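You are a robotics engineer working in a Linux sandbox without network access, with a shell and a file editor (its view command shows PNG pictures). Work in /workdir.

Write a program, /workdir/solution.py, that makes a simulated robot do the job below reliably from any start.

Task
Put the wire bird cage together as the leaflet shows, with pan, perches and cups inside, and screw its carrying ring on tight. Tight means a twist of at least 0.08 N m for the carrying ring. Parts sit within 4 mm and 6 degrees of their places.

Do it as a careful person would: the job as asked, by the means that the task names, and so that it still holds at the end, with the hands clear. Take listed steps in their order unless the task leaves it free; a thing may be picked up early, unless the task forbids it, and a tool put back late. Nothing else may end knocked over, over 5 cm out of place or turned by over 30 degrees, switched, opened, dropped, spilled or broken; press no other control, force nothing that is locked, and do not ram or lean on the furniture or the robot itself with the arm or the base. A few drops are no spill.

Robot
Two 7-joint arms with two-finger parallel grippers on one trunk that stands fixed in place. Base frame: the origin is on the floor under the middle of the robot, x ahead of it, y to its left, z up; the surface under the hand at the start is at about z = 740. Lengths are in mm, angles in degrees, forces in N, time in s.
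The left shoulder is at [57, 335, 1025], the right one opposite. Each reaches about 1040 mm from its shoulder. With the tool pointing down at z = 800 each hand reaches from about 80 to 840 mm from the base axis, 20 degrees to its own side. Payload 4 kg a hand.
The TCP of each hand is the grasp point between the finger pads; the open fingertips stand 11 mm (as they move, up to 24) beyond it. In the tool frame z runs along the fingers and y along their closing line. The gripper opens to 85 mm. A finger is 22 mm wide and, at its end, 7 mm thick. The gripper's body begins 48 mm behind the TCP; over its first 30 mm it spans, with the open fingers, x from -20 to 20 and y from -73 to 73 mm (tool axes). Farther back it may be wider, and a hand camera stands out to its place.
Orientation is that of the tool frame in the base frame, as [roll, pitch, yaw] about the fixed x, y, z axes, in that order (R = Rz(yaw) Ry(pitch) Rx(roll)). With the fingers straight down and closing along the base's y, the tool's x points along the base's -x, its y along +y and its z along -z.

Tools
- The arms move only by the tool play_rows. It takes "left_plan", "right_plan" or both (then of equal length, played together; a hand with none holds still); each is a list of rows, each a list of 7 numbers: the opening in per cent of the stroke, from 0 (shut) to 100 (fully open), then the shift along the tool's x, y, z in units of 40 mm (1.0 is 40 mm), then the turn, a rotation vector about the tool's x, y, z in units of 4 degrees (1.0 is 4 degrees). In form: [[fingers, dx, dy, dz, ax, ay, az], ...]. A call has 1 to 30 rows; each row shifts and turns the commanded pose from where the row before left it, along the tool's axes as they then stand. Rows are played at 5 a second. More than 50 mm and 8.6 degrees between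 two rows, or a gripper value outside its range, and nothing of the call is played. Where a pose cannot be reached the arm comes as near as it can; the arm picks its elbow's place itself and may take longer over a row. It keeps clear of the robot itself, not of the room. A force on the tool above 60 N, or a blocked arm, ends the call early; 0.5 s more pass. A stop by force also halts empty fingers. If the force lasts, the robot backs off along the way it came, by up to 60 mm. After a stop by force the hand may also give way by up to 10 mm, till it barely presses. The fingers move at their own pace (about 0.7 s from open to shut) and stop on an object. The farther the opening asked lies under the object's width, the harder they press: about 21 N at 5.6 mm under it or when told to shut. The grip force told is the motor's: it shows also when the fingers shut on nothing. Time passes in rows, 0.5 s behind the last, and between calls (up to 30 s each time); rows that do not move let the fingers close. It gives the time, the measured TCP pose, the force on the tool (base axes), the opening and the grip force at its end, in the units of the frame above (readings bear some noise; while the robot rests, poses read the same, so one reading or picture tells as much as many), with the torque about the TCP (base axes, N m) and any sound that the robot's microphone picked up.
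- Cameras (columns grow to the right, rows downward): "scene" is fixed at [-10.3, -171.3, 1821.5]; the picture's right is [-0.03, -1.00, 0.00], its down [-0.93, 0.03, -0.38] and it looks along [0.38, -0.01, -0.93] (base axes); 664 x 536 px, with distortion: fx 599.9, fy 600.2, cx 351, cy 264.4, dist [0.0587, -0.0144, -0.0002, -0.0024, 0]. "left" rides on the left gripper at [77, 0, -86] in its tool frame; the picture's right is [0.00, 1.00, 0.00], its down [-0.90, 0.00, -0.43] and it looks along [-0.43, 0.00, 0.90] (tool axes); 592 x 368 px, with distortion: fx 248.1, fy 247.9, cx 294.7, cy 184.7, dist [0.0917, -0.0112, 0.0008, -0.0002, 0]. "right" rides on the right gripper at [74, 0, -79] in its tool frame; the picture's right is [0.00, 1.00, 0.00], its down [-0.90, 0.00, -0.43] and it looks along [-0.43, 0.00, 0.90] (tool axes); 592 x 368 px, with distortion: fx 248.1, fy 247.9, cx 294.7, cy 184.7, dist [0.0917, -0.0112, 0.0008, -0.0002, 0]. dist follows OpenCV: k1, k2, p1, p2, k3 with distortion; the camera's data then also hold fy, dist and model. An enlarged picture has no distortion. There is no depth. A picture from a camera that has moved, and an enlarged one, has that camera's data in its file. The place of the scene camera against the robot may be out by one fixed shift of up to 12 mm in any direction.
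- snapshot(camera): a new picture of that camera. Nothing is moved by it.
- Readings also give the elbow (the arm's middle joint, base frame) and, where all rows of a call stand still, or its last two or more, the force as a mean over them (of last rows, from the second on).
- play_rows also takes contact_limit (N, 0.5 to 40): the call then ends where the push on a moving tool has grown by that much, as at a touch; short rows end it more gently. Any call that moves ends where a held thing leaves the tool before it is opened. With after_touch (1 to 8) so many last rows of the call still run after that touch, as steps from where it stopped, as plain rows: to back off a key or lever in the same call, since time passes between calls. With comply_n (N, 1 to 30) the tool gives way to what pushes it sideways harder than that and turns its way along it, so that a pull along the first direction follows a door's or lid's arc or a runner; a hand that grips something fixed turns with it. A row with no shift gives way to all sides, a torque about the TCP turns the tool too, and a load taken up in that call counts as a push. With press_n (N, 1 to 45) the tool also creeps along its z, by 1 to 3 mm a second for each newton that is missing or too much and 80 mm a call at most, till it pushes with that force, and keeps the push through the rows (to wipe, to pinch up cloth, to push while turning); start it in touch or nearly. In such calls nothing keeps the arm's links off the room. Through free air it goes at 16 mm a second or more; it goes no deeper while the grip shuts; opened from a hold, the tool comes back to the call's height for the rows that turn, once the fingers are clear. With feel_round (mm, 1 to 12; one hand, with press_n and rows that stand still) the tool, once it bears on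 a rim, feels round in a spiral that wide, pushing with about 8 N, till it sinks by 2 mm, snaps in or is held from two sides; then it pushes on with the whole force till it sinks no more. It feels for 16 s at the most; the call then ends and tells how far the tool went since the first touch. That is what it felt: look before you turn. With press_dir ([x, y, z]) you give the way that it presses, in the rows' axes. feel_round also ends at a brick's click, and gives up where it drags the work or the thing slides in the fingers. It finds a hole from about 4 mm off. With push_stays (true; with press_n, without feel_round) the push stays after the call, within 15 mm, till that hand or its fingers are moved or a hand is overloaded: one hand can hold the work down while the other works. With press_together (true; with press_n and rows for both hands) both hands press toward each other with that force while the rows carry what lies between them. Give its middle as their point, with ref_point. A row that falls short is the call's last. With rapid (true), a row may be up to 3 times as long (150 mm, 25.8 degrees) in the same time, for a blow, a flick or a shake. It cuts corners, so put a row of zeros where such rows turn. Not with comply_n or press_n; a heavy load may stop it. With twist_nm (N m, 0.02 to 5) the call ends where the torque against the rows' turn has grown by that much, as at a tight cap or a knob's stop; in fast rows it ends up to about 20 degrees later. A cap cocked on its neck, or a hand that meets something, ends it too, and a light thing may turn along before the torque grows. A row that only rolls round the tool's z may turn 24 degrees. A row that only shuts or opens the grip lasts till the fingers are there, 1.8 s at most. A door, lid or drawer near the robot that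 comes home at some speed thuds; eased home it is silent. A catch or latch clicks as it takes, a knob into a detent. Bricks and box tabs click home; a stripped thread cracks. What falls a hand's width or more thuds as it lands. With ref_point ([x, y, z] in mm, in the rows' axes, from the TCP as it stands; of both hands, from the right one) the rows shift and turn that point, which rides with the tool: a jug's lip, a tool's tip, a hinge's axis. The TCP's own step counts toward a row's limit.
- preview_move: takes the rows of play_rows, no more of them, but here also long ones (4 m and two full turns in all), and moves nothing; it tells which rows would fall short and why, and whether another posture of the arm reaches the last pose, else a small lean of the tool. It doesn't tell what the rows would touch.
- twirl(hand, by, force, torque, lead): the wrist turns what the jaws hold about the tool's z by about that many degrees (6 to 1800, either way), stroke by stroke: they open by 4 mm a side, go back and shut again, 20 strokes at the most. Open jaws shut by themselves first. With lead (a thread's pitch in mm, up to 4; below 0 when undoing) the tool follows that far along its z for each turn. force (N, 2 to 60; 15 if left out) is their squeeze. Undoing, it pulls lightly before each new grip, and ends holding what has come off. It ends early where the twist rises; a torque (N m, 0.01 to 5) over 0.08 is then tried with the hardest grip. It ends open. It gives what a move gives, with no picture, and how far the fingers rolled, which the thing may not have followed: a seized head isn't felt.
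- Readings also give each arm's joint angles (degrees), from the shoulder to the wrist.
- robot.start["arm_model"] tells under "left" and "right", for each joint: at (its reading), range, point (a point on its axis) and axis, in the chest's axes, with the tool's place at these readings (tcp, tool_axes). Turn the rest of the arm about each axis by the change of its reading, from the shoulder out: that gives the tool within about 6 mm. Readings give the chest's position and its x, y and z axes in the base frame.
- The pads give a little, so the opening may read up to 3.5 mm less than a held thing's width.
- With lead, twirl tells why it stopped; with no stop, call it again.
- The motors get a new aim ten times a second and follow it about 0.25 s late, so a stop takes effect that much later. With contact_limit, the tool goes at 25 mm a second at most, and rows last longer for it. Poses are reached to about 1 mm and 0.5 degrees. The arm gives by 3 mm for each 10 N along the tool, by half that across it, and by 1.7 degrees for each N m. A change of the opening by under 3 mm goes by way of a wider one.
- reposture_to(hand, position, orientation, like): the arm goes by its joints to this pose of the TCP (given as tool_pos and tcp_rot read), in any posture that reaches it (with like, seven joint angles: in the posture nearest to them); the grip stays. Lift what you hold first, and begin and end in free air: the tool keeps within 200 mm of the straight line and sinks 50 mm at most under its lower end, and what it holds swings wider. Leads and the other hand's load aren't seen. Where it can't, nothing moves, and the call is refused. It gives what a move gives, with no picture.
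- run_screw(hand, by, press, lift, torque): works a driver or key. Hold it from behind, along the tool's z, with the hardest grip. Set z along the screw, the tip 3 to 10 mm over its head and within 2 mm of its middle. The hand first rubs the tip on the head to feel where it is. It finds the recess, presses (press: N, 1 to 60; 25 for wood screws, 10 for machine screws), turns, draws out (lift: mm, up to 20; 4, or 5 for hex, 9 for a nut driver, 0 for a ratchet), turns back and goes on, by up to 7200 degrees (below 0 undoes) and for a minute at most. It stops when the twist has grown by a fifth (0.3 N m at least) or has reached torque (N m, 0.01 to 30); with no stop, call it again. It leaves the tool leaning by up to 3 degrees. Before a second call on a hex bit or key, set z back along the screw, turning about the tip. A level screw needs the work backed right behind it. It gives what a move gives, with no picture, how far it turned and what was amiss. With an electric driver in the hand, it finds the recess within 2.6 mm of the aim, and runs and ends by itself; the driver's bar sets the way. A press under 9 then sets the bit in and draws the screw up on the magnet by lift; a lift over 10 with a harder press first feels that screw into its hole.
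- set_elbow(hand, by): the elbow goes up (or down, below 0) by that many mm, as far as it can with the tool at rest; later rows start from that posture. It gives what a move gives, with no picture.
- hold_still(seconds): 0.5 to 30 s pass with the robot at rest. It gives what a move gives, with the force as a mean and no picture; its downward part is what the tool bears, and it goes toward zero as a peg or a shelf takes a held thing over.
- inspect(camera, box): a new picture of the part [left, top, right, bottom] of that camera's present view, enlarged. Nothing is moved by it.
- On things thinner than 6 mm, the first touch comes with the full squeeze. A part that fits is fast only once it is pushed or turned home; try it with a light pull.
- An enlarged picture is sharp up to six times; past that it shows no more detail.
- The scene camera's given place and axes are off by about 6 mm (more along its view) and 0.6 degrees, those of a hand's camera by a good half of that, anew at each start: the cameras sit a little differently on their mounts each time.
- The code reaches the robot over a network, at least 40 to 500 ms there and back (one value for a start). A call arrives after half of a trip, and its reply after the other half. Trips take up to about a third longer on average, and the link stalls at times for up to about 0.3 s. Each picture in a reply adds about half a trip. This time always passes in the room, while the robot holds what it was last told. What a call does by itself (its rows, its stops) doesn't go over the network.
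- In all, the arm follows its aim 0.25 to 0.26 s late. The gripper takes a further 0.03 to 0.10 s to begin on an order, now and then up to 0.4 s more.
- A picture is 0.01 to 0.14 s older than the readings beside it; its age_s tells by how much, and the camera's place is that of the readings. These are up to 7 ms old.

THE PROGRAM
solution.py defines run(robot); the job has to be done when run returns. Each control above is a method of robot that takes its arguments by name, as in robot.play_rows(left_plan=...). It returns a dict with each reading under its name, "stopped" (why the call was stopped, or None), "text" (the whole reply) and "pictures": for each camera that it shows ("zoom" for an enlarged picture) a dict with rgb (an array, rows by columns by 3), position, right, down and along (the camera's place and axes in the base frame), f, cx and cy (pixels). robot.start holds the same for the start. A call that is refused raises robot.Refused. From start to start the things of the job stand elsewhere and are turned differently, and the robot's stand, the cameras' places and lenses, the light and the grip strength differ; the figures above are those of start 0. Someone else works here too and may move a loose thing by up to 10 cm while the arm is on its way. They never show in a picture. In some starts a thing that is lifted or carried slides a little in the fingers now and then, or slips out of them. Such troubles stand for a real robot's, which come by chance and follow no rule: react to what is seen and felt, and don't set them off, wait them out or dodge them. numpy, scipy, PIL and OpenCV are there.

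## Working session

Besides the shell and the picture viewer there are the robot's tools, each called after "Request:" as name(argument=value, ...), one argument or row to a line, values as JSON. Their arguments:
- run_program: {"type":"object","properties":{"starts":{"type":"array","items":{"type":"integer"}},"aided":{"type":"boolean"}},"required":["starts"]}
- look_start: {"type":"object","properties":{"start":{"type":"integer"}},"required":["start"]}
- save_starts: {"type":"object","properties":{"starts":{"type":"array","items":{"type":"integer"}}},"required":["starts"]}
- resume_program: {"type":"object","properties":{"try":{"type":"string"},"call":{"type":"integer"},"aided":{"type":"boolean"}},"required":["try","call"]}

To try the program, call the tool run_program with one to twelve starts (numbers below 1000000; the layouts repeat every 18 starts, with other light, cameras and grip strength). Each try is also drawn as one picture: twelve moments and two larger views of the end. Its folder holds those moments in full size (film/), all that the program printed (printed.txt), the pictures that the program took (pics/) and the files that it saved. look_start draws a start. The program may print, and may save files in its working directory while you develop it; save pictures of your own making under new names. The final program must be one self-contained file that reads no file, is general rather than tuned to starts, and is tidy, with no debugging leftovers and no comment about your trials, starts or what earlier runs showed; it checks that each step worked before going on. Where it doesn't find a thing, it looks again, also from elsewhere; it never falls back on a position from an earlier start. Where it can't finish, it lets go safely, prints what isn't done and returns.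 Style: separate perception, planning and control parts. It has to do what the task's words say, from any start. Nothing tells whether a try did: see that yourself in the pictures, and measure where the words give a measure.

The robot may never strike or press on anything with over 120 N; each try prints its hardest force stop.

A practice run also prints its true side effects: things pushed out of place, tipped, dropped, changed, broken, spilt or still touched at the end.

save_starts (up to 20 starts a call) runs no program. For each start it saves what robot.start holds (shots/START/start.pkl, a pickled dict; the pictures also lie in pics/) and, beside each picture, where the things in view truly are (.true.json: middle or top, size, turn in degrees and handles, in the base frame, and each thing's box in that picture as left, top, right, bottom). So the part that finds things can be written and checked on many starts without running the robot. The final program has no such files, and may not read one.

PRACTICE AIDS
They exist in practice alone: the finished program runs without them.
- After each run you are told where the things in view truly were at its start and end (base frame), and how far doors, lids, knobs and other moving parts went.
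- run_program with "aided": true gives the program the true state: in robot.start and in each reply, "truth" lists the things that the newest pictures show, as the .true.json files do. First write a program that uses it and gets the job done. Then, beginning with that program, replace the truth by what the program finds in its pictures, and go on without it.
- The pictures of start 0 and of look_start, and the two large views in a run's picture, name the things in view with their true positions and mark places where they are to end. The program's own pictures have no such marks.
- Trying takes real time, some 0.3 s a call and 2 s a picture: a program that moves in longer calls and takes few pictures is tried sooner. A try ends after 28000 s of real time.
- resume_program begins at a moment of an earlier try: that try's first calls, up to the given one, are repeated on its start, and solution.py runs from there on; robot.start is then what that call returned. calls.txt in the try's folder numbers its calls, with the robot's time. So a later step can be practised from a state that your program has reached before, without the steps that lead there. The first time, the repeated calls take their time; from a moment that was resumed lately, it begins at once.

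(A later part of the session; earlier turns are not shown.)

View /workdir/runs/031_start56/film.png

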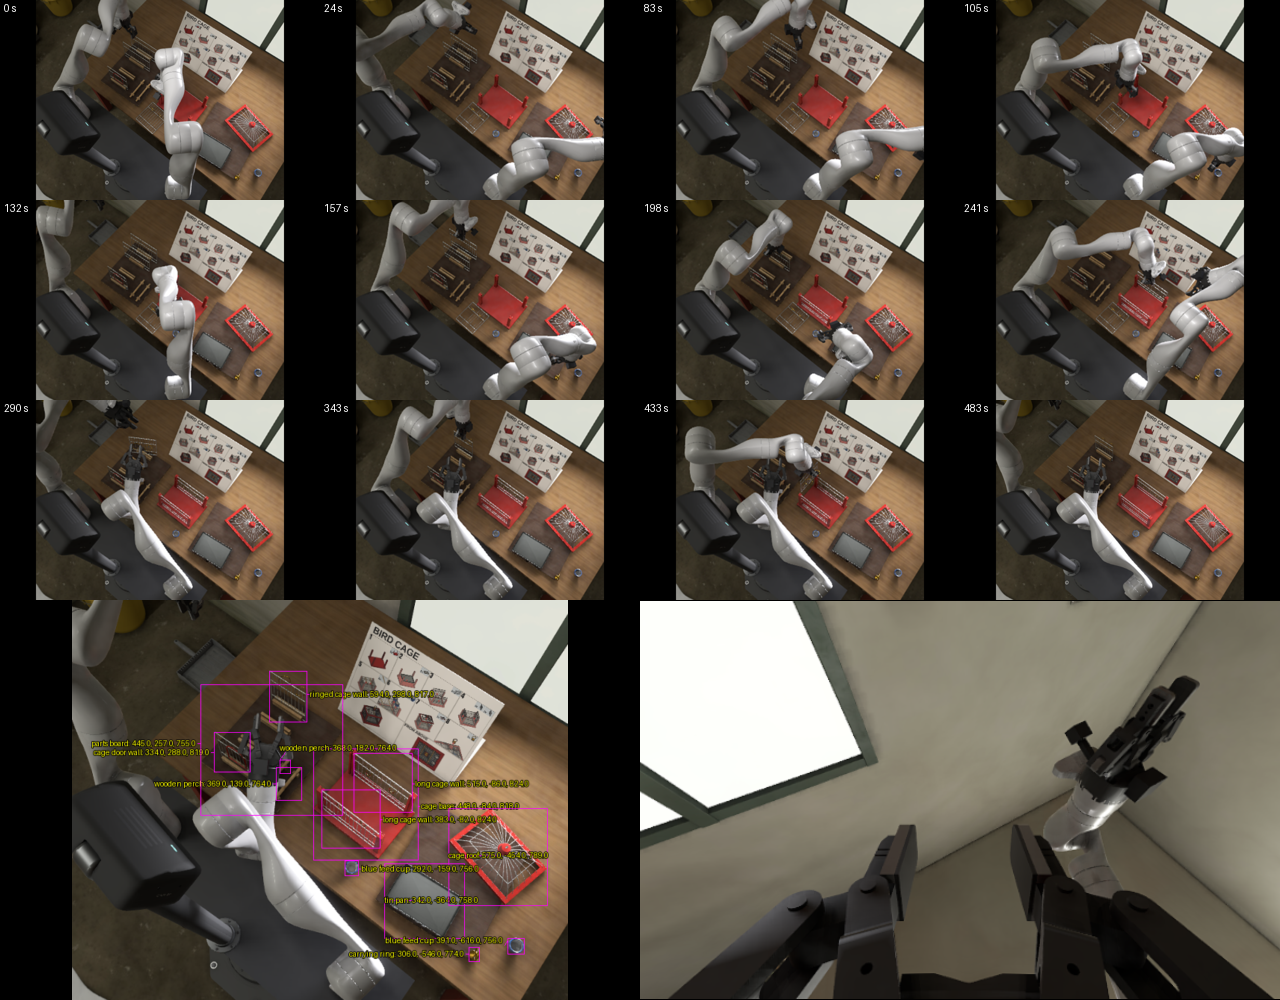

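```bash
cd /workdir; wc -l src/*; cat dev/build.sh; cat src/a_geometry.py src/e_planning.py
```

```text
    89 src/a_geometry.py
   297 src/b_shapes.py
   195 src/c_fitting.py
   188 src/d_spotting.py
   280 src/e_planning.py
   229 src/f_control.py
   269 src/g_cell.py
   159 src/h_choosing.py
   377 src/i_job.py
  2083 total
#!/bin/bash
# no args: the final program; with args: + dev hooks + given files
cd /workdir
if [ $# -eq 0 ]; then cat src/[a-z]_*.py > solution.py
else cat src/[a-z]_*.py dev/draw.py dev/hooks.py "$@" > solution.py; fi
python3 -c "
import ast;ast.parse(open('solution.py').read())" && python3 -m pyflakes solution.py 2>/dev/null; wc -l solution.py
import contextlib
import itertools
from collections import Counter
from dataclasses import dataclass, field
from functools import cached_property, lru_cache

import cv2
import numpy as np
from scipy.sparse.csgraph import dijkstra
from scipy.spatial.transform import Rotation


# ----------------------------------------------------------------------------
# Rigid frames (4 x 4 matrices; mm and degrees)
# ----------------------------------------------------------------------------

X, Y, Z = np.eye(3)
SAME = np.eye(4)


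def frame(axes=np.eye(3), origin=(0, 0, 0)):
    result = np.eye(4)
    result[:3, :3] = axes
    result[:3, 3] = origin
    return result


def shift(x=0.0, y=0.0, z=0.0):
    return frame(origin=(x, y, z))


def turn(axis, degrees):
    return frame(Rotation.from_rotvec(np.multiply(axis, degrees), degrees=True).as_matrix())


def level(x, y, z, yaw):
    return shift(x, y, z) @ turn(Z, yaw)


def inverse(pose):
    return frame(pose[:3, :3].T, -pose[:3, :3].T @ pose[:3, 3])


def carry(pose, points):
    """Points of the frame `pose`, expressed in its parent."""
    return np.asarray(points, float) @ pose[:3, :3].T + pose[:3, 3]


def from_twist(twist):
    """The frame for three shifts and a rotation vector."""
    return frame(Rotation.from_rotvec(twist[3:], degrees=True).as_matrix(), twist[:3])


def to_twist(pose):
    return np.r_[pose[:3, 3], Rotation.from_matrix(pose[:3, :3]).as_rotvec(degrees=True)]


def apart(first, second):
    """Distance and angle between two frames."""
    twist = to_twist(inverse(first) @ second)
    return np.linalg.norm(twist[:3]), np.linalg.norm(twist[3:])


def unit(vectors):
    vectors = np.asarray(vectors, float)
    return vectors / np.maximum(np.linalg.norm(vectors, axis=-1, keepdims=True), 1e-9)


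def angle_between(first, second):
    return np.degrees(np.arccos(np.clip((unit(first) * unit(second)).sum(-1), -1, 1)))


def heading(vector):
    return np.degrees(np.arctan2(vector[1], vector[0]))


def lean(pose):
    """Angle between a frame's z and the vertical."""
    return angle_between(pose[:3, 2], Z)


def levelled(pose):
    return level(*pose[:3, 3], heading(pose[:3, 0]))


def wrapped(degrees, period=360):
    return (degrees + period / 2) % period - period / 2


# ----------------------------------------------------------------------------
# Planning: what an arm reaches, and free ways for a hand
# ----------------------------------------------------------------------------

DOWN = frame(np.diag([-1.0, 1.0, -1.0]))
LINK_RADIUS = 50.0
MARGIN = 20.0


class Reach:
    """An arm seen as shoulder, elbow and wrist."""

    def __init__(self, model, chest):
        points = carry(chest, model["point"])
        self.shoulder = points[1]
        self.upper, self.fore = np.linalg.norm(points[3] - points[1]), np.linalg.norm(points[5] - points[3])
        self.hand = np.linalg.norm(carry(chest, model["tcp"]) - points[5])
        tool = chest[:3, :3] @ np.array(model["tool_axes"]).T
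        self.roll_sign = np.sign(tool[:, 2] @ chest[:3, :3] @ model["axis"][6])
        self.roll_zero = model["at"][6] + self.roll_sign * heading((points[5] - points[3]) @ tool)
        self.most_bend, self.most_roll = model["range"][5][1], model["range"][6][1]

    def joints(self, pose, raised=Z):
        """The elbow and the wrist, with the elbow swung toward `raised`."""
        wrist = carry(pose, [0, 0, -self.hand])
        span = np.linalg.norm(wrist - self.shoulder)
        line = (wrist - self.shoulder) / span
        along = min((self.upper ** 2 - self.fore ** 2 + span ** 2) / (2 * span), self.upper)
        aside = unit(raised - line * (raised @ line)) * np.sqrt(self.upper ** 2 - along ** 2)
        return self.shoulder + along * line + aside, wrist

    def roll(self, pose, raised=Z):
        """The angle of the last joint."""
        elbow, wrist = self.joints(pose, raised)
        return wrapped(self.roll_zero - self.roll_sign * heading((wrist - elbow) @ pose[:3, :3]))

    def strain(self, pose):
        """0 for an easy pose, about 1 near a joint's limit and infinite beyond."""
        elbow, wrist = self.joints(pose)
        span, full = np.linalg.norm(wrist - self.shoulder), self.upper + self.fore
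        bend = angle_between(wrist - elbow, pose[:3, 2])
        excess = np.array([(span - 0.85 * full) / (0.125 * full), (0.48 * full - span) / (0.13 * full),
                           (bend - self.most_bend + 22) / 18, (35 - bend) / 23, (230 - wrist[0]) / 150])
        return np.inf if excess.max() > 1 else (np.maximum(excess, 0) ** 2).sum()

    def effort(self, pose):
        """The strain, and more with the last joint near its end, the upper arm upright or the wrist by the other arm."""
        elbow, wrist = self.joints(pose)
        forward = 90 - angle_between(elbow - self.shoulder, (wrist - self.shoulder) * (1, 1, 0))
        beside = np.linalg.norm((wrist - self.shoulder * (1, -1, 1) - 90 * X)[:2])
        excess = [(abs(self.roll(pose)) - 135) / 30, (12 - forward) / 40, (210 - beside) / 45]
        return self.strain(pose) + np.maximum(excess, 0).sum()


def between(start, end, shares, whole_turns=0):
    """Poses on the way: the tool's axis swings straight over while the tool rolls about it."""
    swing = unit(np.cross(start[:3, 2], end[:3, 2])) * angle_between(start[:3, 2], end[:3, 2])
    roll = heading(end[:3, 0] @ (turn(swing, 1) @ start)[:3, :3]) + 360 * whole_turns
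    return [frame((turn(swing, share) @ start @ turn(Z, roll * share))[:3, :3],
                  start[:3, 3] + share * (end[:3, 3] - start[:3, 3])) for share in shares]


def stride(start, end, whole_turns=0, step=45.0, angle=8.0):
    """Poses a row apart from `start` to `end`, setting off and arriving gently."""
    distance, turned = apart(start, between(start, end, [0.05], whole_turns)[0])
    rows = 20 * max(distance / step, turned / angle)
    for count in itertools.count(1):
        ramp = np.arange(1.0, count + 1)
        lengths = np.minimum(np.minimum(ramp, ramp[::-1]) ** 1.5 / 5, 1)
        if lengths.sum() >= rows:
            return between(start, end, np.cumsum(lengths) / lengths.sum(), whole_turns)


def limb(start, end):
    """An arm's link as an obstacle."""
    along = unit(end - start)
    across = unit(np.cross(along, Z + 0.01 * Y))
    return (frame(np.c_[across, np.cross(along, across), along], start),
            Shape(boxes=[centred(LINK_RADIUS, LINK_RADIUS, (0, np.linalg.norm(end - start)))]))


def clearance(points, obstacles, table, enough=60.0):
    """The least distance, up to `enough`, from points to the table and to (pose, shape) obstacles."""
    least = min(points[:, 2].min() - table, enough)
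    for pose, shape in obstacles:
        local = carry(inverse(pose), points)
        near = np.all((local > shape.low - enough) & (local < shape.high + enough), axis=1)
        if near.any():
            least = min(least, shape.distance(local[near]))
    return least


class Mover:
    """A hand with its load among obstacles. `skin` holds their outer points in the tool frame."""

    def __init__(self, reach, skin, obstacles, table):
        self.reach, self.skin, self.obstacles, self.table = reach, skin, obstacles, table

    def room(self, pose):
        forearm = np.linspace(*self.reach.joints(pose), 8)
        return min(clearance(carry(pose, self.skin), self.obstacles, self.table),
                   clearance(forearm, self.obstacles, self.table, 60 + LINK_RADIUS) - LINK_RADIUS)

    def turns(self, start, end, raised, roll):
        """The whole turns that may be added on the way so that the last joint, now at `roll`, stays within its range."""
        def final_roll(turns):
            poses = between(start, end, np.linspace(0, 1, 13), turns)
            rolls = np.unwrap([roll, *(self.reach.roll(pose, raised) for pose in poses)], period=360)
            return abs(rolls[-1]) + 0.1 * abs(rolls[-1] - rolls[0])
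        best, second, _ = sorted((0, -1, 1), key=final_roll)
        return [best, second] if final_roll(second) < 250 else [best]

    def escape(self, pose):
        """The nearest pose with the full margin that a straight move reaches from `pose`."""
        ways = sorted(itertools.product((0, -25, 25), (0, -25, 25), (0, 30, 80, 150)), key=np.linalg.norm)
        poses = (shift(*way) @ pose for way in ways)
        return next((end for end in poses if self.room(end) > MARGIN and self.passes(pose, end, 0)), pose)

    def stopovers(self, pose):
        """Free poses near `pose`, above it and nearer to the arm's easy reach."""
        pose = self.escape(pose)
        easy = self.reach.shoulder + (330, -np.sign(self.reach.shoulder[1]) * 100, 0)
        inward = unit((easy - pose[:3, 3]) * (1, 1, 0))
        poses = (shift(*(inward * back + Z * rise)) @ pose
                 for rise, back in itertools.product((0, 30, 70, 130, 200, 280), (0, 60, 140, 240)))
        most_roll = max(abs(self.reach.roll(pose)) + 5, 160)
        return [pose for pose in poses if np.isfinite(self.reach.strain(pose))
                and abs(self.reach.roll(pose)) < most_roll and self.room(pose) > MARGIN]

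    def passes(self, start, end, turns):
        """Whether a leg is in reach and keeps its margin, which may be less near a tight end."""
        poses = stride(start, end, turns, 30, 10)
        if not all(np.isfinite(self.reach.strain(pose)) for pose in poses[1:]):
            return False
        ends = [(pose[:3, 3], self.room(pose) - 1.5) for pose in (start, end)]
        return all(self.room(pose) > min(MARGIN, *(room + 0.1 * np.linalg.norm(pose[:3, 3] - at) for at, room in ends))
                   for pose in poses[::2] + poses[1::2])

    def way(self, start, goal, turns):
        """Legs (end pose, whole turns) of the quickest free way from `start` to `goal`, or None."""
        if self.passes(start, goal, turns):
            return [(goal, turns)]
        outward, inward = [start, *self.stopovers(start)], [*self.stopovers(goal), goal]
        poses = outward + inward
        places, late = np.array([pose[:3, 3] for pose in poses]), np.arange(len(poses)) >= len(outward)
        turning = len(stride(start, frame(goal[:3, :3], start[:3, 3]), turns))
        lengths = np.linalg.norm(places[:, None] - places, axis=-1) / 45
        costs = 3 + 0.3 * lengths + np.maximum(lengths, turning * (late[:, None] != late))
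        costs[late[:, None] & ~late] = 0
        free = {}
        while len(free) < 400:
            previous = dijkstra(costs, indices=0, return_predecessors=True)[1]
            if previous[-1] < 0:
                break
            path = [len(poses) - 1]
            while path[0]:
                path.insert(0, previous[path[0]])
            legs = [(a, b, turns * int(late[a] != late[b])) for a, b in zip(path, path[1:])]
            for a, b, leg_turns in legs:
                if (a, b) not in free:
                    free[a, b] = self.passes(poses[a], poses[b], leg_turns)
                costs[a, b] *= free[a, b]
            if all(free[a, b] for a, b, _ in legs):
                return [(poses[b], leg_turns) for _, b, leg_turns in legs]
        return None


def gaze(mount, target, bearing, elevation, distance):
    """The tool pose whose camera looks at `target` from that direction, with the fingers above its line of sight."""
    outward = shift(*target) @ turn(Z, bearing) @ turn(Y, -elevation) @ shift(distance)
    return outward @ frame(np.c_[-Y, Z, -X]) @ inverse(mount)


# ----------------------------------------------------------------------------
# Planning: how each kind of part is held and set in
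# ----------------------------------------------------------------------------

ROOF_SEAT = shift(z=POST_TOP - 8)

# The middle of a hook and of a holder, its width, and how far the fingertips go past that middle.
FITTING_PINCH = {LONG_WALL: ((HOOK_X, HOOK_Y, PERCH_Z - 3), 16, 6.5), RINGED_WALL: ((HOLDER_X, HOLDER_Y, HOLDER_Z), 36, 12)}


@dataclass(eq=False)
class Grip:
    """A way of holding a part."""
    pose: np.ndarray        # of the tool, in the part's frame
    width: float            # of the part between the fingers
    opening: float          # of the fingers on their way to and from the part
    price: float = 0.0
    aside: float = 0.0      # how far the hand steps aside so as not to see the part edge-on
    aloft: bool = False     # whether the part can leave it only for the other hand


@dataclass(eq=False)
class Recipe:
    """Poses are in the part's frame, seats in the base's."""
    shape: Shape
    places: list            # for each place in the cage, the seats that fill it
    stances: list           # turns that leave the part looking the same
    grips: list             # those that set it in
    entry: float            # height over the seat at which the cage begins to guide the part
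    spots: list             # the points that have to be lined up
    slack: tuple            # how the part may sit askew in the fingers
    play: float             # how closely it has to be lined up
    watched: bool = False   # whether the other hand's camera has to guide it
    holds: list = ()        # the grips that take it from where none of the others can
    peek: float = 0.0       # how far the hand draws back over the cage to see the part's end against the pan
    release: float = 20.0   # how far the fingers open inside the cage


def spins(count):
    return [turn(Z, 360 * k / count) for k in range(count)]


def pinch(point, width, depth, *turns):
    """The tool pose whose fingertips reach `depth` past a point: from above, unless it is turned."""
    return np.linalg.multi_dot([shift(*point), *turns, DOWN, shift(z=depth - fingertip(width))])


def wall_seat(quarter):
    return turn(Z, 90 * quarter) @ shift(0, -WALL_AT[1 - quarter % 2], FLOOR_Z)


def wall_recipe(shape, quarters):
    """A wall is held by its top. One hand may take it for the other by a corner, by three bars or by a fitting."""
    half, span, top = shape.high[0] - WIRE, 2 * (BAR_PITCH + BAR), WALL_HEIGHT - 6
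    grips = [Grip(pinch((0, 0, top), 2.8, 15.3, flip, turn(Y, tilt)), 2.8, 28, tilt / 100, 55)
             for flip in spins(2) for tilt in (0, 15, 30, 45)]
    holds = [Grip(pinch(carry(flip, (half - 4, 0, top)), 2.8, 15.3, flip, turn(Y, tilt)), 2.8, 28, 0, 55, True)
             for flip in spins(2) for tilt in (45, 60)]
    holds += [Grip(pinch((0, 0, 80), span, 6.5, turn(X, side), turn(Z, yaw)), span, span + 5, 1, aloft=True)
              for side in (-90, 90) for yaw in (-90, 90)]
    if shape is not DOOR_WALL:
        (x, y, z), width, depth = FITTING_PINCH[shape]
        holds += [Grip(pinch((side * x, y, z), width, depth, turn(X, -90), turn(Z, yaw), turn(Y, tilt)), width, width + 10,
                       1 + abs(tilt) / 100, aloft=True) for side in (-1, 1) for yaw in (-90, 90) for tilt in (-30, 0, 30)]
    return Recipe(shape, [[wall_seat(quarter)] for quarter in quarters], [SAME], grips, POST_TOP - FLOOR_Z,
                  [(-half, 0, 0), (half, 0, 0)], (2.5, 2, 2.5, 1.5, 2, 0.7), 0.75, True, holds)


def cup_recipe(ringed_seat):
    """A cup is held by its band; one that lies or stands far off is first set down with a slanted grip."""
    places = [[ringed_seat @ shift(x, HOLDER_Y, HOLDER_Z + 1 - CUP_STEP) @ turn(Z, yaw) for yaw in (90, -90)]
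              for x in (-HOLDER_X, HOLDER_X)]
    band, width = (0, 0, (CUP_STEP + CUP_HEIGHT) / 2), 2 * CUP_RADIUS
    holds = [Grip(pinch(band, width, 6, turn(Y, tilt)), width, 56, abs(tilt) / 100) for tilt in (-45, -30, 0, 30, 45, 60)]
    return Recipe(CUP, places, spins(24), [Grip(pinch(band, width, 4), width, 56)], CUP_STEP, [(0, 0, 0)],
                  (2, 0.7, 2, 1, 3, 0), 0.9, holds=holds, release=6)


def pan_recipe():
    grips = [Grip(pinch((0, PAN_HALF[1] - 0.5, PAN_HEIGHT), 2.5, 13, flip) @ shift(-20), 2.5, 28) for flip in spins(2)]
    return Recipe(PAN, [[shift(z=FLOOR_Z) @ spin for spin in spins(2)]], spins(2), grips, 6,
                  [(-75, -45, PAN_HEIGHT), (75, -45, PAN_HEIGHT)], (2, 2, 2, 2.5, 2, 1), 0.9, True, release=6)


def perch_recipe():
    places = [[shift(x, 0, FLOOR_Z + PERCH_Z) @ spin @ LYING for spin in spins(2)] for x in (-HOOK_X, HOOK_X)]
    grips = [Grip(pinch((0, 0, 0), 10, depth, inverse(LYING), turn(Z, 90)), 10, 28, price)
             for depth, price in ((12.4, 0), (4, 2))]
    return Recipe(PERCH, places, [SAME, turn(Y, 180)], grips, POST_TOP - FLOOR_Z - PERCH_Z + 5,
                  [(0, 0, -67), (0, 0, 67)], (2, 0.7, 2, 0.1, 2.5, 0.7), 0.9, peek=28)


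def roof_recipe():
    grips = [Grip(pinch((0, 0, HUB_TOP), 2 * HUB_RADIUS, 17, spin), 2 * HUB_RADIUS, 50) for spin in spins(12)]
    return Recipe(ROOF, [[ROOF_SEAT @ spin for spin in spins(2)]], spins(2), grips, 8,
                  [(-105, -75, 0), (105, 75, 0), (-105, 75, 0), (105, -75, 0)], (2, 0.7, 2, 1, 2, 2), 0.7, True)


def ring_recipe():
    """The ring is held by its loop; one that lies is first taken by its nut or slantwise."""
    centre, wire, nut = (0, 0, LOOP_Z), 4.4, 2 * NUT_RADIUS
    holds = [Grip(pinch((0, 0, 0.5), nut, 5, spin, turn(Y, 90), flip), nut, 44, 1, aloft=True)
             for spin in spins(4)[:2] for flip in spins(2)]
    holds += [Grip(pinch(centre, wire, 7, turn(Y, tilt)), wire, 36, abs(tilt) / 100) for tilt in (-45, -30, 0, 30, 45, 55)]
    return Recipe(RING, [[ROOF_SEAT @ shift(z=HUB_TOP) @ spin for spin in spins(24)]], spins(2),
                  [Grip(pinch(centre, wire, 16), wire, 36)], STUD_TOP - HUB_TOP, [(0, 0, 0)],
                  (2, 0.5, 1, 0.7, 3, 0.5), 0.7, holds=holds)
```

```bash
cd /workdir; cat src/f_control.py src/g_cell.py
```

```text
# ----------------------------------------------------------------------------
# Control: moving an arm, and looking through its camera
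# ----------------------------------------------------------------------------

STIFF = 30.0    # rows that would give way only at this force run straighter than plain ones
PLAIN_POSTURE = [-20, 20, 0, 75, 0, 85, 0]


class Trouble(Exception):
    """A step did not go as planned."""


class NoWay(Trouble):
    """A hand cannot get to where it is wanted."""


class Lost(Trouble):
    """A thing is not where it was thought to be."""

    def __init__(self, thing, how="is not where it was"):
        super().__init__(f"the {thing.name} {how}")
        thing.leave()


@dataclass(eq=False)
class Thing:
    """`pose` is None while the thing is carried or lost; `seat` is its frame in the base's once it is fitted."""
    name: str
    shape: Shape
    pose: np.ndarray = None
    seat: np.ndarray = None
    last: np.ndarray = None

    def leave(self):
        """Keeps the pose only as the last one known."""
        if self.pose is not None:
            self.last, self.pose = self.pose, None


def camera_frame(picture):
    return frame(np.c_[picture["right"], picture["down"], picture["along"]], picture["position"])


class Arm:
    """One arm with its gripper and camera. `load` is the held thing and `grip` its pose in the tool frame."""

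    def __init__(self, robot, side):
        start = robot.start
        self.robot, self.side, self.other = robot, side, None
        self.reach = Reach(start["arm_model"][side], frame(np.array(start["chest axes"]).T, start["chest position"]))
        self.read(start)
        self.lens = start["pictures"][side]
        stated = inverse(self.pose) @ camera_frame(self.lens)
        self.mount = frame(Rotation.from_matrix(stated[:3, :3]).as_matrix(), stated[:3, 3])
        self.aim, self.opening, self.clear_opening = self.pose, FULL_GAP, 0.0
        self.load, self.grip, self.load_width = None, SAME, 0.0

    @property
    def held(self):
        """The pose of the load."""
        return self.pose @ self.grip

    def read(self, reply):
        def reading(name):
            return np.array(reply[f"{self.side}_{name}"], float)
        axes = Rotation.from_euler("xyz", reading("tcp_rot"), degrees=True).as_matrix()
        self.pose, self.elbow = frame(axes, reading("tool_pos")), reading("elbow")
        self.force, self.moment, self.gap = reading("wrist_force"), reading("moment"), float(reading("finger_gap"))
        self.joints = reading("joint angles")

    def call(self, control, **arguments):
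        try:
            reply = getattr(self.robot, control)(**arguments)
        except self.robot.Refused as refusal:
            raise Trouble(f"{control} was refused: {refusal}") from refusal
        for arm in (self, self.other):
            if f"{arm.side}_tool_pos" in reply:
                arm.read(reply)
        return reply

    def rows(self, poses):
        steps = (to_twist(inverse(a) @ b) / [40, 40, 40, 4, 4, 4] for a, b in zip([self.aim, *poses], poses))
        return [[100 * self.opening / FULL_GAP, *map(float, step)] for step in steps]

    def play(self, poses, opening=None, **options):
        """Moves through poses, one a row. Returns why the arm stopped early, or None."""
        self.opening = self.opening if opening is None else float(np.clip(opening, 0, FULL_GAP))
        rows, stopped = self.rows(poses), None
        while rows and not stopped:
            stopped = self.call("play_rows", **{f"{self.side}_plan": rows[:30]}, **options)["stopped"]
            rows = rows[30:]
        distance, angle = apart(self.pose, poses[-1])
        self.aim = self.pose if stopped or distance > 4 or angle > 1.5 else poses[-1]
        for arm in (self, self.other):
            arm.mind_load(stopped or "")
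        return stopped

    def mind_load(self, stopped):
        if self.load and (self.gap < 0.4 * self.load_width or f"{self.side} hand): the held thing left" in stopped):
            part, self.load = self.load, None
            part.pose = self.held
            raise Lost(part, "has slipped out of the fingers")

    def grasp(self, part, width):
        """Shuts the fingers on a part of that width."""
        self.fingers(0)
        if abs(self.gap - width) > np.clip(0.15 * width, 1.5, 3.6):
            raise Lost(part, "is not between the fingers")
        self.load, self.grip, self.load_width = part, inverse(self.pose) @ part.pose, self.gap
        part.leave()

    def release(self, opening):
        self.load = None
        self.fingers(opening)

    def path(self, legs):
        """Poses a row apart along legs of (end pose, whole turns)."""
        poses = [self.aim]
        for end, turns in legs:
            if turns or max(apart(poses[-1], end)) > 0.05:
                poses += stride(poses[-1], end, turns)
        return poses[1:] or poses

    def can_follow(self, path):
        """Whether the joints allow a path from the arm's present posture."""
        rows = self.rows(path[::-1][::1 + len(path) // 30][::-1])
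        return "short" not in self.call("preview_move", **{f"{self.side}_plan": rows})["text"]

    def follow(self, path, opening=None):
        """Moves along a path through free air, and raises the elbow where it has sunk on the way."""
        stopped = self.play(path, opening)
        distance, angle = apart(self.pose, path[-1])
        if stopped or distance > 12 or angle > 5:
            raise Trouble(f"the {self.side} hand ended {distance:.0f} mm and {angle:.0f} degrees short: {stopped}")
        sag = self.reach.joints(self.pose)[0][2] - self.elbow[2]
        if sag > 32:
            self.call("set_elbow", hand=self.side, by=float(sag - 14))

    @property
    def wound(self):
        """Whether the shoulder or the wrist has flipped over, which leaves its joints little range."""
        return abs(self.joints[2]) > 100 or self.joints[5] < 0

    def unwind(self, pose):
        """Goes by the joints to a pose in the arm's plain posture."""
        angles = Rotation.from_matrix(pose[:3, :3]).as_euler("xyz", degrees=True)
        self.call("reposture_to", hand=self.side, position=pose[:3, 3].tolist(), orientation=angles.tolist(),
                  like=PLAIN_POSTURE)
        self.aim = self.pose
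        self.mind_load("")

    def nudge(self, goal, points, tolerance):
        """Brings points of the tool frame over their places at `goal`, as near as the arm's finest steps allow."""
        for attempt in range(8):
            errors = carry(goal, points) - carry(self.pose, points)
            turned = apart(self.pose, goal)[1] > 0.8 or abs(errors - errors.mean(0))[:, :2].max() > 0.45
            aside = np.linalg.norm(errors[:, :2], axis=1).max()
            if not turned and aside < tolerance + 0.05 * attempt and abs(errors[:, 2].mean()) < 1:
                break
            self.aim = self.pose
            self.play(stride(self.pose, goal if turned else shift(*errors.mean(0)) @ self.pose), comply_n=STIFF)

    def slide(self, way, opening=None):
        """Moves straight by `way` at a moderate pace."""
        stopped = self.play(stride(self.aim, shift(*way) @ self.aim, step=25), opening, comply_n=STIFF)
        if stopped:
            raise Trouble(f"the {self.side} hand was stopped: {stopped}")

    def feel(self, way, force):
        """Moves straight by `way` until the push has grown by `force`. Returns whether it touched."""
        shares = np.linspace(0, 1, 2 + int(np.linalg.norm(way) / 6))[1:]
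        poses = between(self.aim, shift(*way) @ self.aim, shares)
        return self.play(poses, comply_n=STIFF, contact_limit=force) is not None

    def press(self, force, poses, **options):
        """Pushes straight down with `force` while going through poses."""
        downward = [float(part) for part in -self.pose[2, :3]]
        stopped = self.play(poses, press_n=force, press_dir=downward, **options)
        self.aim = self.pose
        return stopped

    def fingers(self, opening):
        self.play([self.aim], opening)

    def window(self, points, margin):
        """The box of the camera's picture that holds the points, enlarged six times at most."""
        local = carry(inverse(self.pose @ self.mount), points)
        flat = np.clip(local[:, :2] / np.maximum(local[:, 2:], 20), -1.5, 1.5)
        squared, (k1, k2) = (flat ** 2).sum(1, keepdims=True), self.lens["dist"][:2]
        pixels = flat * (1 + k1 * squared + k2 * squared ** 2) * self.lens["f"] + (self.lens["cx"], self.lens["cy"])
        border = margin * self.lens["f"] / max(local[:, 2].mean(), 20)
        size = np.array(self.lens["rgb"].shape[1::-1])
        low, high = np.clip(pixels.min(0) - border, 0, size), np.clip(pixels.max(0) + border, 0, size)
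        half = size / 2 * np.clip(((high - low) / size).max(), 1 / 6, 1)
        middle = np.clip((low + high) / 2, half, size - half)
        return [int(round(edge)) for edge in (*(middle - half), *(middle + half))]

    def look(self, points=None, margin=10):
        """An enlarged view of the points, or the camera's whole view."""
        window = [0, 0, *self.lens["rgb"].shape[1::-1]] if points is None else self.window(points, margin)
        picture = self.call("inspect", camera=self.side, box=window)["pictures"]["zoom"]
        hands = [(arm.pose, hand_shape(round(arm.gap))) for arm in (self, self.other)]
        return View(picture, self.pose @ self.mount, hands)

    def calibrate(self):
        """Finds how the camera sits on the hand from its view of the open fingers."""
        view = self.look(carry(self.pose, PADS.corners), 5)
        view.screens = []
        play = leeway((2, 2, 2, 0.35, 0.35, 0.35), self.mount)
        for offset in sorted(itertools.product((0, -5, 5), (1, -3, 5), (2, -4, 7, 12)), key=np.linalg.norm):
            fit = locate([view], PADS, self.pose @ shift(*offset), play)
            if fit.quality > 0.85:
                self.mount = inverse(fit.pose) @ view.pose
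                return True
        return False

    def skin(self, opening=None):
        """The outer points of the hand and its load, in the tool frame."""
        hand = hand_shape(round(self.gap if opening is None else opening)).skin
        return hand if self.load is None else np.vstack([hand, carry(self.grip, self.load.shape.skin)])

    def obstacles(self, pose=None):
        """The hand and its links, and then its load, as the other arm has to avoid them."""
        pose = self.pose if pose is None else pose
        elbow, wrist = self.reach.joints(pose, self.elbow - self.reach.shoulder)
        held = [] if self.load is None else [(pose @ self.grip, self.load.shape)]
        return [(pose, hand_shape(round(self.gap))), limb(elbow, wrist), limb(self.reach.shoulder, elbow), *held]


# ----------------------------------------------------------------------------
# Control: both arms among the things on the table
# ----------------------------------------------------------------------------

KIT = [("leaflet", LEAFLET), ("base", BASE), ("rack", RACK), ("door wall", DOOR_WALL), ("ringed wall", RINGED_WALL),
       *[("long wall", LONG_WALL)] * 2, *[("perch", PERCH)] * 2, ("roof", ROOF), ("pan", PAN), *[("cup", CUP)] * 2,
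       ("carrying ring", RING)]
SURE_FIT, GOOD_FIT, FAIR_FIT = 0.8, 0.6, 0.5     # the least of them will do where there is little leeway


class Cell:
    """The arms and what is known of the things around them."""

    def __init__(self, robot):
        self.arms = left, right = Arm(robot, "left"), Arm(robot, "right")
        left.other, right.other = right, left
        self.table = 740.0
        self.things = [Thing(name, shape) for name, shape in KIT]
        self.base, self.rack = self.one(BASE), self.one(RACK)

    def all(self, *shapes):
        return [thing for thing in self.things if thing.shape in shapes]

    def one(self, shape):
        return self.all(shape)[0]

    def obstacles(self, but=None):
        return [(thing.pose, thing.shape) for thing in self.things if thing is not but and thing.pose is not None]

    def set_base(self, pose):
        self.base.pose = pose
        for thing in self.things:
            if thing.seat is not None:
                thing.pose = pose @ thing.seat

    def mover(self, arm, more=(), but=None, opening=None):
        return Mover(arm.reach, arm.skin(opening), self.obstacles(but) + list(more), self.table)

    def attempt(self, arm, goals, opening=None):
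        """Takes a hand to the first of the goals to which there is a free way. Returns whether there was one."""
        mover = self.mover(arm, arm.other.obstacles(), opening=opening)
        for goal in goals:
            for turns in mover.turns(arm.pose, goal, arm.elbow - arm.reach.shoulder, arm.joints[6]):
                legs = mover.way(arm.pose, goal, turns)
                if legs is not None and arm.can_follow(arm.path(legs)):
                    arm.follow(arm.path(legs), opening)
                    return True
        return False

    def travel(self, arm, *goals, opening=None):
        """Takes a hand to one of the goals. Where need be, the other hand makes room or the arm is unwound first."""
        idle = [] if arm.other.load else [arm.other]
        if idle and Mover(arm.reach, arm.skin(), arm.other.obstacles(), 0).room(goals[0]) < MARGIN:
            self.park(idle.pop())
        if arm.wound and not arm.load:
            self.park(arm)
        hindrances = [*idle, arm]
        while not self.attempt(arm, goals, opening):
            if not hindrances:
                raise NoWay(f"there is no free way for the {arm.side} hand")
            self.park(hindrances.pop(0))

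    def park(self, arm):
        """Moves a hand up and out to its own side, and leaves its arm in the plain posture."""
        side, height = np.sign(arm.reach.shoulder[1]), self.table + 400
        spots = [level(ahead, side * out, height, 180) @ DOWN for ahead, out in ((480, 500), (420, 600), (520, 400))]
        parked = max(apart(arm.pose, spots[0])) < 10 or self.attempt(arm, spots)
        if not parked and not self.attempt(arm, [shift(z=max(height - 50 - arm.pose[2, 3], 0)) @ arm.pose]):
            raise NoWay(f"the {arm.side} hand cannot make room")
        if arm.wound or not parked:
            arm.unwind(spots[0])

    def back_off(self, arm):
        """Lifts a hand straight out of whatever it is in or near."""
        mover = self.mover(arm, () if arm.load else arm.other.obstacles(), arm.load)
        least = 50 if arm.pose[2, 3] < self.table + 200 else 0
        height = next((height for height in range(least, 200, 20) if mover.room(shift(z=height) @ arm.pose) > 12), least)
        if height:
            arm.aim = arm.pose
            arm.slide(Z * height)

    def face(self, arm, target, distances, elevations, liking=lambda outward: 0, other_at=(), spots=()):
        """Takes a hand to where its camera sees `target` and the `spots`.

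        `liking` prices the direction from the target to the camera; `other_at` are poses that the other hand has to stay free to take.
        """
        options = []
        for distance, elevation, bearing in itertools.product(distances, elevations, range(0, 360, 12)):
            pose = gaze(arm.mount, target, bearing, elevation, distance)
            cost = (arm.reach.effort(pose) + liking(-(pose @ arm.mount)[:3, 2])
                    + 0.0005 * apart(arm.pose, pose)[0] + 0.003 * abs(arm.reach.roll(pose) - arm.joints[6])
                    + 0.02 * abs(elevation - elevations[0]) + 0.003 * abs(distance - distances[0]))
            if np.isfinite(cost):
                options.append((cost, pose))
        mover = self.mover(arm, [solid for pose in other_at for solid in arm.other.obstacles(pose)], opening=FULL_GAP)
        screens, points = arm.other.obstacles()[:3] if other_at else [], np.array([target, *spots])

        def serves(pose):
            eye = (pose @ arm.mount)[:3, 3]
            hidden = (shape.hides(carry(inverse(at), points), carry(inverse(at), eye)).any() for at, shape in screens)
            return mover.room(pose) > 35 and not any(hidden)

        poses = []
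        for _, pose in sorted(options, key=lambda option: option[0]):
            if len(poses) < 5 and all(np.linalg.norm((pose - other)[:3, 3]) > 100 for other in poses) and serves(pose):
                poses.append(pose)
        if not poses:
            raise NoWay(f"the {arm.side} hand has no place to look from")
        self.travel(arm, *poses, opening=FULL_GAP)

    def refine(self, arm, thing):
        """Takes a close look at a thing and corrects its pose."""
        view = arm.look(carry(thing.pose, thing.shape.corners), 14)
        fit = locate([view], thing.shape, thing.pose, roughly(thing.shape, thing.pose), self.obstacles(thing))
        if fit.quality < GOOD_FIT:
            raise Lost(thing)
        thing.pose = fit.pose

    def find_base(self, views, more=()):
        """Corrects the base's pose from views that show it."""
        for spread, enough in (((1.5, 1, 0.2, 0.6), FAIR_FIT), ((5, 1.5, 0.3, 2.5), GOOD_FIT)):
            fit = locate(views, BASE, self.base.pose, resting(self.base.pose, *spread),
                         [*self.obstacles(self.base), *more])
            if fit.quality >= enough:
                return self.set_base(fit.pose)
        raise Lost(self.base)

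    def find_load(self, arm, views, play):
        """Corrects how a part lies in the hand from views that show it. It may have slid between the pads."""
        shape, others = arm.load.shape, self.obstacles(arm.load)
        fit = locate(views, shape, arm.held, play, others)
        if fit.quality < SURE_FIT:
            grips = (shift(z=15 + out) @ turn(Y, angle) @ shift(z=-15) @ arm.grip for out in (0, 6) for angle in (0, -12, 12))
            slid = max((locate(views, shape, arm.pose @ grip, leeway((3, 0.7, 3, 1, 5, 1), inverse(grip)), others)
                        for grip in grips), key=lambda fit: fit.quality)
            fit = slid if slid.quality > fit.quality + 0.08 else fit
        if fit.quality < GOOD_FIT:
            raise Trouble(f"the {arm.load.name} in the {arm.side} hand cannot be made out")
        arm.grip = inverse(arm.pose) @ fit.pose


# ----------------------------------------------------------------------------
# Control: looking for things
# ----------------------------------------------------------------------------

TABLE_AREA, BACKGROUND = ((200, -800), (850, 500)), ((620, -500), (1000, 400))
STATIONS = [("left", 420, 280, 0), ("left", 570, 240, 33), ("right", 420, -140, 0), ("right", 550, -140, 33),
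            ("right", 550, -560, 33), ("right", 420, -560, 0)]


class Scout:
    """Finds things with the cameras on the hands."""

    def __init__(self, cell):
        self.cell, self.surveyed = cell, False

    def heights(self):
        """Things rest on the table, on a board or on the base."""
        return self.cell.table - 3, self.cell.table + FLOOR_Z

    def known(self, thing):
        """What else is in the pictures; the cage's parts go with the base."""
        return [(other.pose, other.shape) for other in self.cell.things if other is not thing and other.pose is not None
                and not (thing is self.cell.base and other.seat is not None)]

    def sweep(self):
        """Views of the whole table from above."""
        views = []
        for side, ahead, across, pitch in STATIONS:
            arm = next(arm for arm in self.cell.arms if arm.side == side)
            if arm.load is None:
                station = shift(ahead, across, self.cell.table + 350) @ turn(Y, -pitch) @ turn(Z, 180) @ DOWN
                self.cell.travel(arm, station, opening=FULL_GAP)
                views.append(arm.look())
        return views

    def study(self, groups, distance, facing=None):
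        """For each group of points, close views from two sides, both askew to the direction `facing` if it is given."""
        middle, views = np.vstack(groups).mean(0), [[] for _ in groups]
        arms = sorted((arm for arm in self.cell.arms if arm.load is None),
                      key=lambda arm: np.linalg.norm(middle - arm.reach.shoulder))

        def liking(outward):
            askew = 0 if facing is None else (abs(wrapped(heading(outward) - facing, 180)) / 40 - 1) ** 2
            return askew + sum(max(32 - angle_between(outward, view.eye - middle), 0) / 8 for view in views[0])

        for arm in np.repeat(arms, 2):
            if len(views[0]) < 2:
                with contextlib.suppress(NoWay):
                    self.cell.face(arm, middle, (distance, distance + 60, distance + 140), (58, 50, 66), liking)
                    for seen, points in zip(views, groups):
                        seen.append(arm.look(points, 25))
        if not views[0]:
            raise NoWay("no hand has a place to look from")
        return views

    def accept(self, thing, fit):
        if fit.quality >= GOOD_FIT:
            thing.pose = fit.pose
            if thing is self.cell.base:
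                turned = thing.last is not None and fit.pose[:3, 0] @ thing.last[:3, 0] < 0
                self.cell.set_base(fit.pose @ turn(Z, 180 * turned))
        return thing.pose is not None

    def examine(self, thing, guess):
        """Looks closely whether a thing is near a guess."""
        shape, known = thing.shape, self.known(thing)
        facing = heading(guess[:3, 1]) if shape.fittings and lean(guess) < 45 else None
        views = self.study([carry(guess, shape.corners)], 240 + shape.radius, facing)[0]
        middle = carry(guess, shape.middle)[:2]
        guesses = spot(views, shape, (middle - 25, middle + 25), self.heights(), known, 4)
        return self.accept(thing, recognise(views, shape, [guess, *guesses], known))

    def search(self, thing, views, area, tries):
        """Examines the likeliest places in the views, one after the other."""
        ruled_out = []
        for _ in range(tries):
            guess = spot(views, thing.shape, area, self.heights(), self.known(thing) + ruled_out)[0]
            if self.examine(thing, guess):
                return True
            ruled_out.append((guess, thing.shape))
        return False

    def find(self, thing):
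        """Looks for a thing where it last was, then round about and then all over the table."""
        if thing.last is not None:
            middle = np.array([*carry(thing.last, thing.shape.middle)[:2], self.cell.table])
            around = middle + 170 * np.array([X, Y, -X, -Y])
            views = self.study([around], 400)[0]
            fit = recognise(views, thing.shape, [thing.last], self.known(thing))
            if fit.quality >= GOOD_FIT and self.examine(thing, fit.pose):
                return
            if self.search(thing, views, (around.min(0)[:2], around.max(0)[:2]), 2):
                return
        if not self.search(thing, self.sweep(), TABLE_AREA, 4):
            raise Trouble(f"the {thing.name} cannot be found")

    def take_stock(self):
        """Looks which of the walls and perches are in their places in the rack."""
        cell = self.cell
        parts = cell.all(DOOR_WALL, RINGED_WALL, LONG_WALL, PERCH)
        for part, place in zip(parts, RACK_PLACES):
            part.pose = cell.rack.pose @ place
        groups = [carry(part.pose, part.shape.corners) for part in parts]
        for part, views in zip(parts, self.study(groups, 400, heading(cell.rack.pose[:3, 1]))):
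            part.leave()
            self.accept(part, recognise(views, part.shape, [part.last], self.known(part)))

    def survey(self):
        """Finds the things on the table, the large ones first. What is missed here is looked for when it is needed."""
        cell, views = self.cell, self.sweep()
        for thing in cell.things:
            thing.pose = None
        for thing in cell.all(LEAFLET, BASE, RACK, ROOF, PAN):
            known, area = self.known(thing), BACKGROUND if thing.shape is LEAFLET else TABLE_AREA
            guess = spot(views, thing.shape, area, self.heights(), known)[0]
            fit = recognise(views, thing.shape, [guess], known)
            if thing.shape is LEAFLET:
                thing.pose = guess
            elif not self.accept(thing, fit) and not self.search(thing, views, area, 2):
                self.find(thing)
            if thing is cell.base:
                cell.table = thing.pose[2, 3]
            if thing is cell.rack:
                self.take_stock()
        for thing in cell.things:
            if thing.pose is None and thing.shape is not PERCH:
                self.search(thing, views, TABLE_AREA, 3)
        self.surveyed = True
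```

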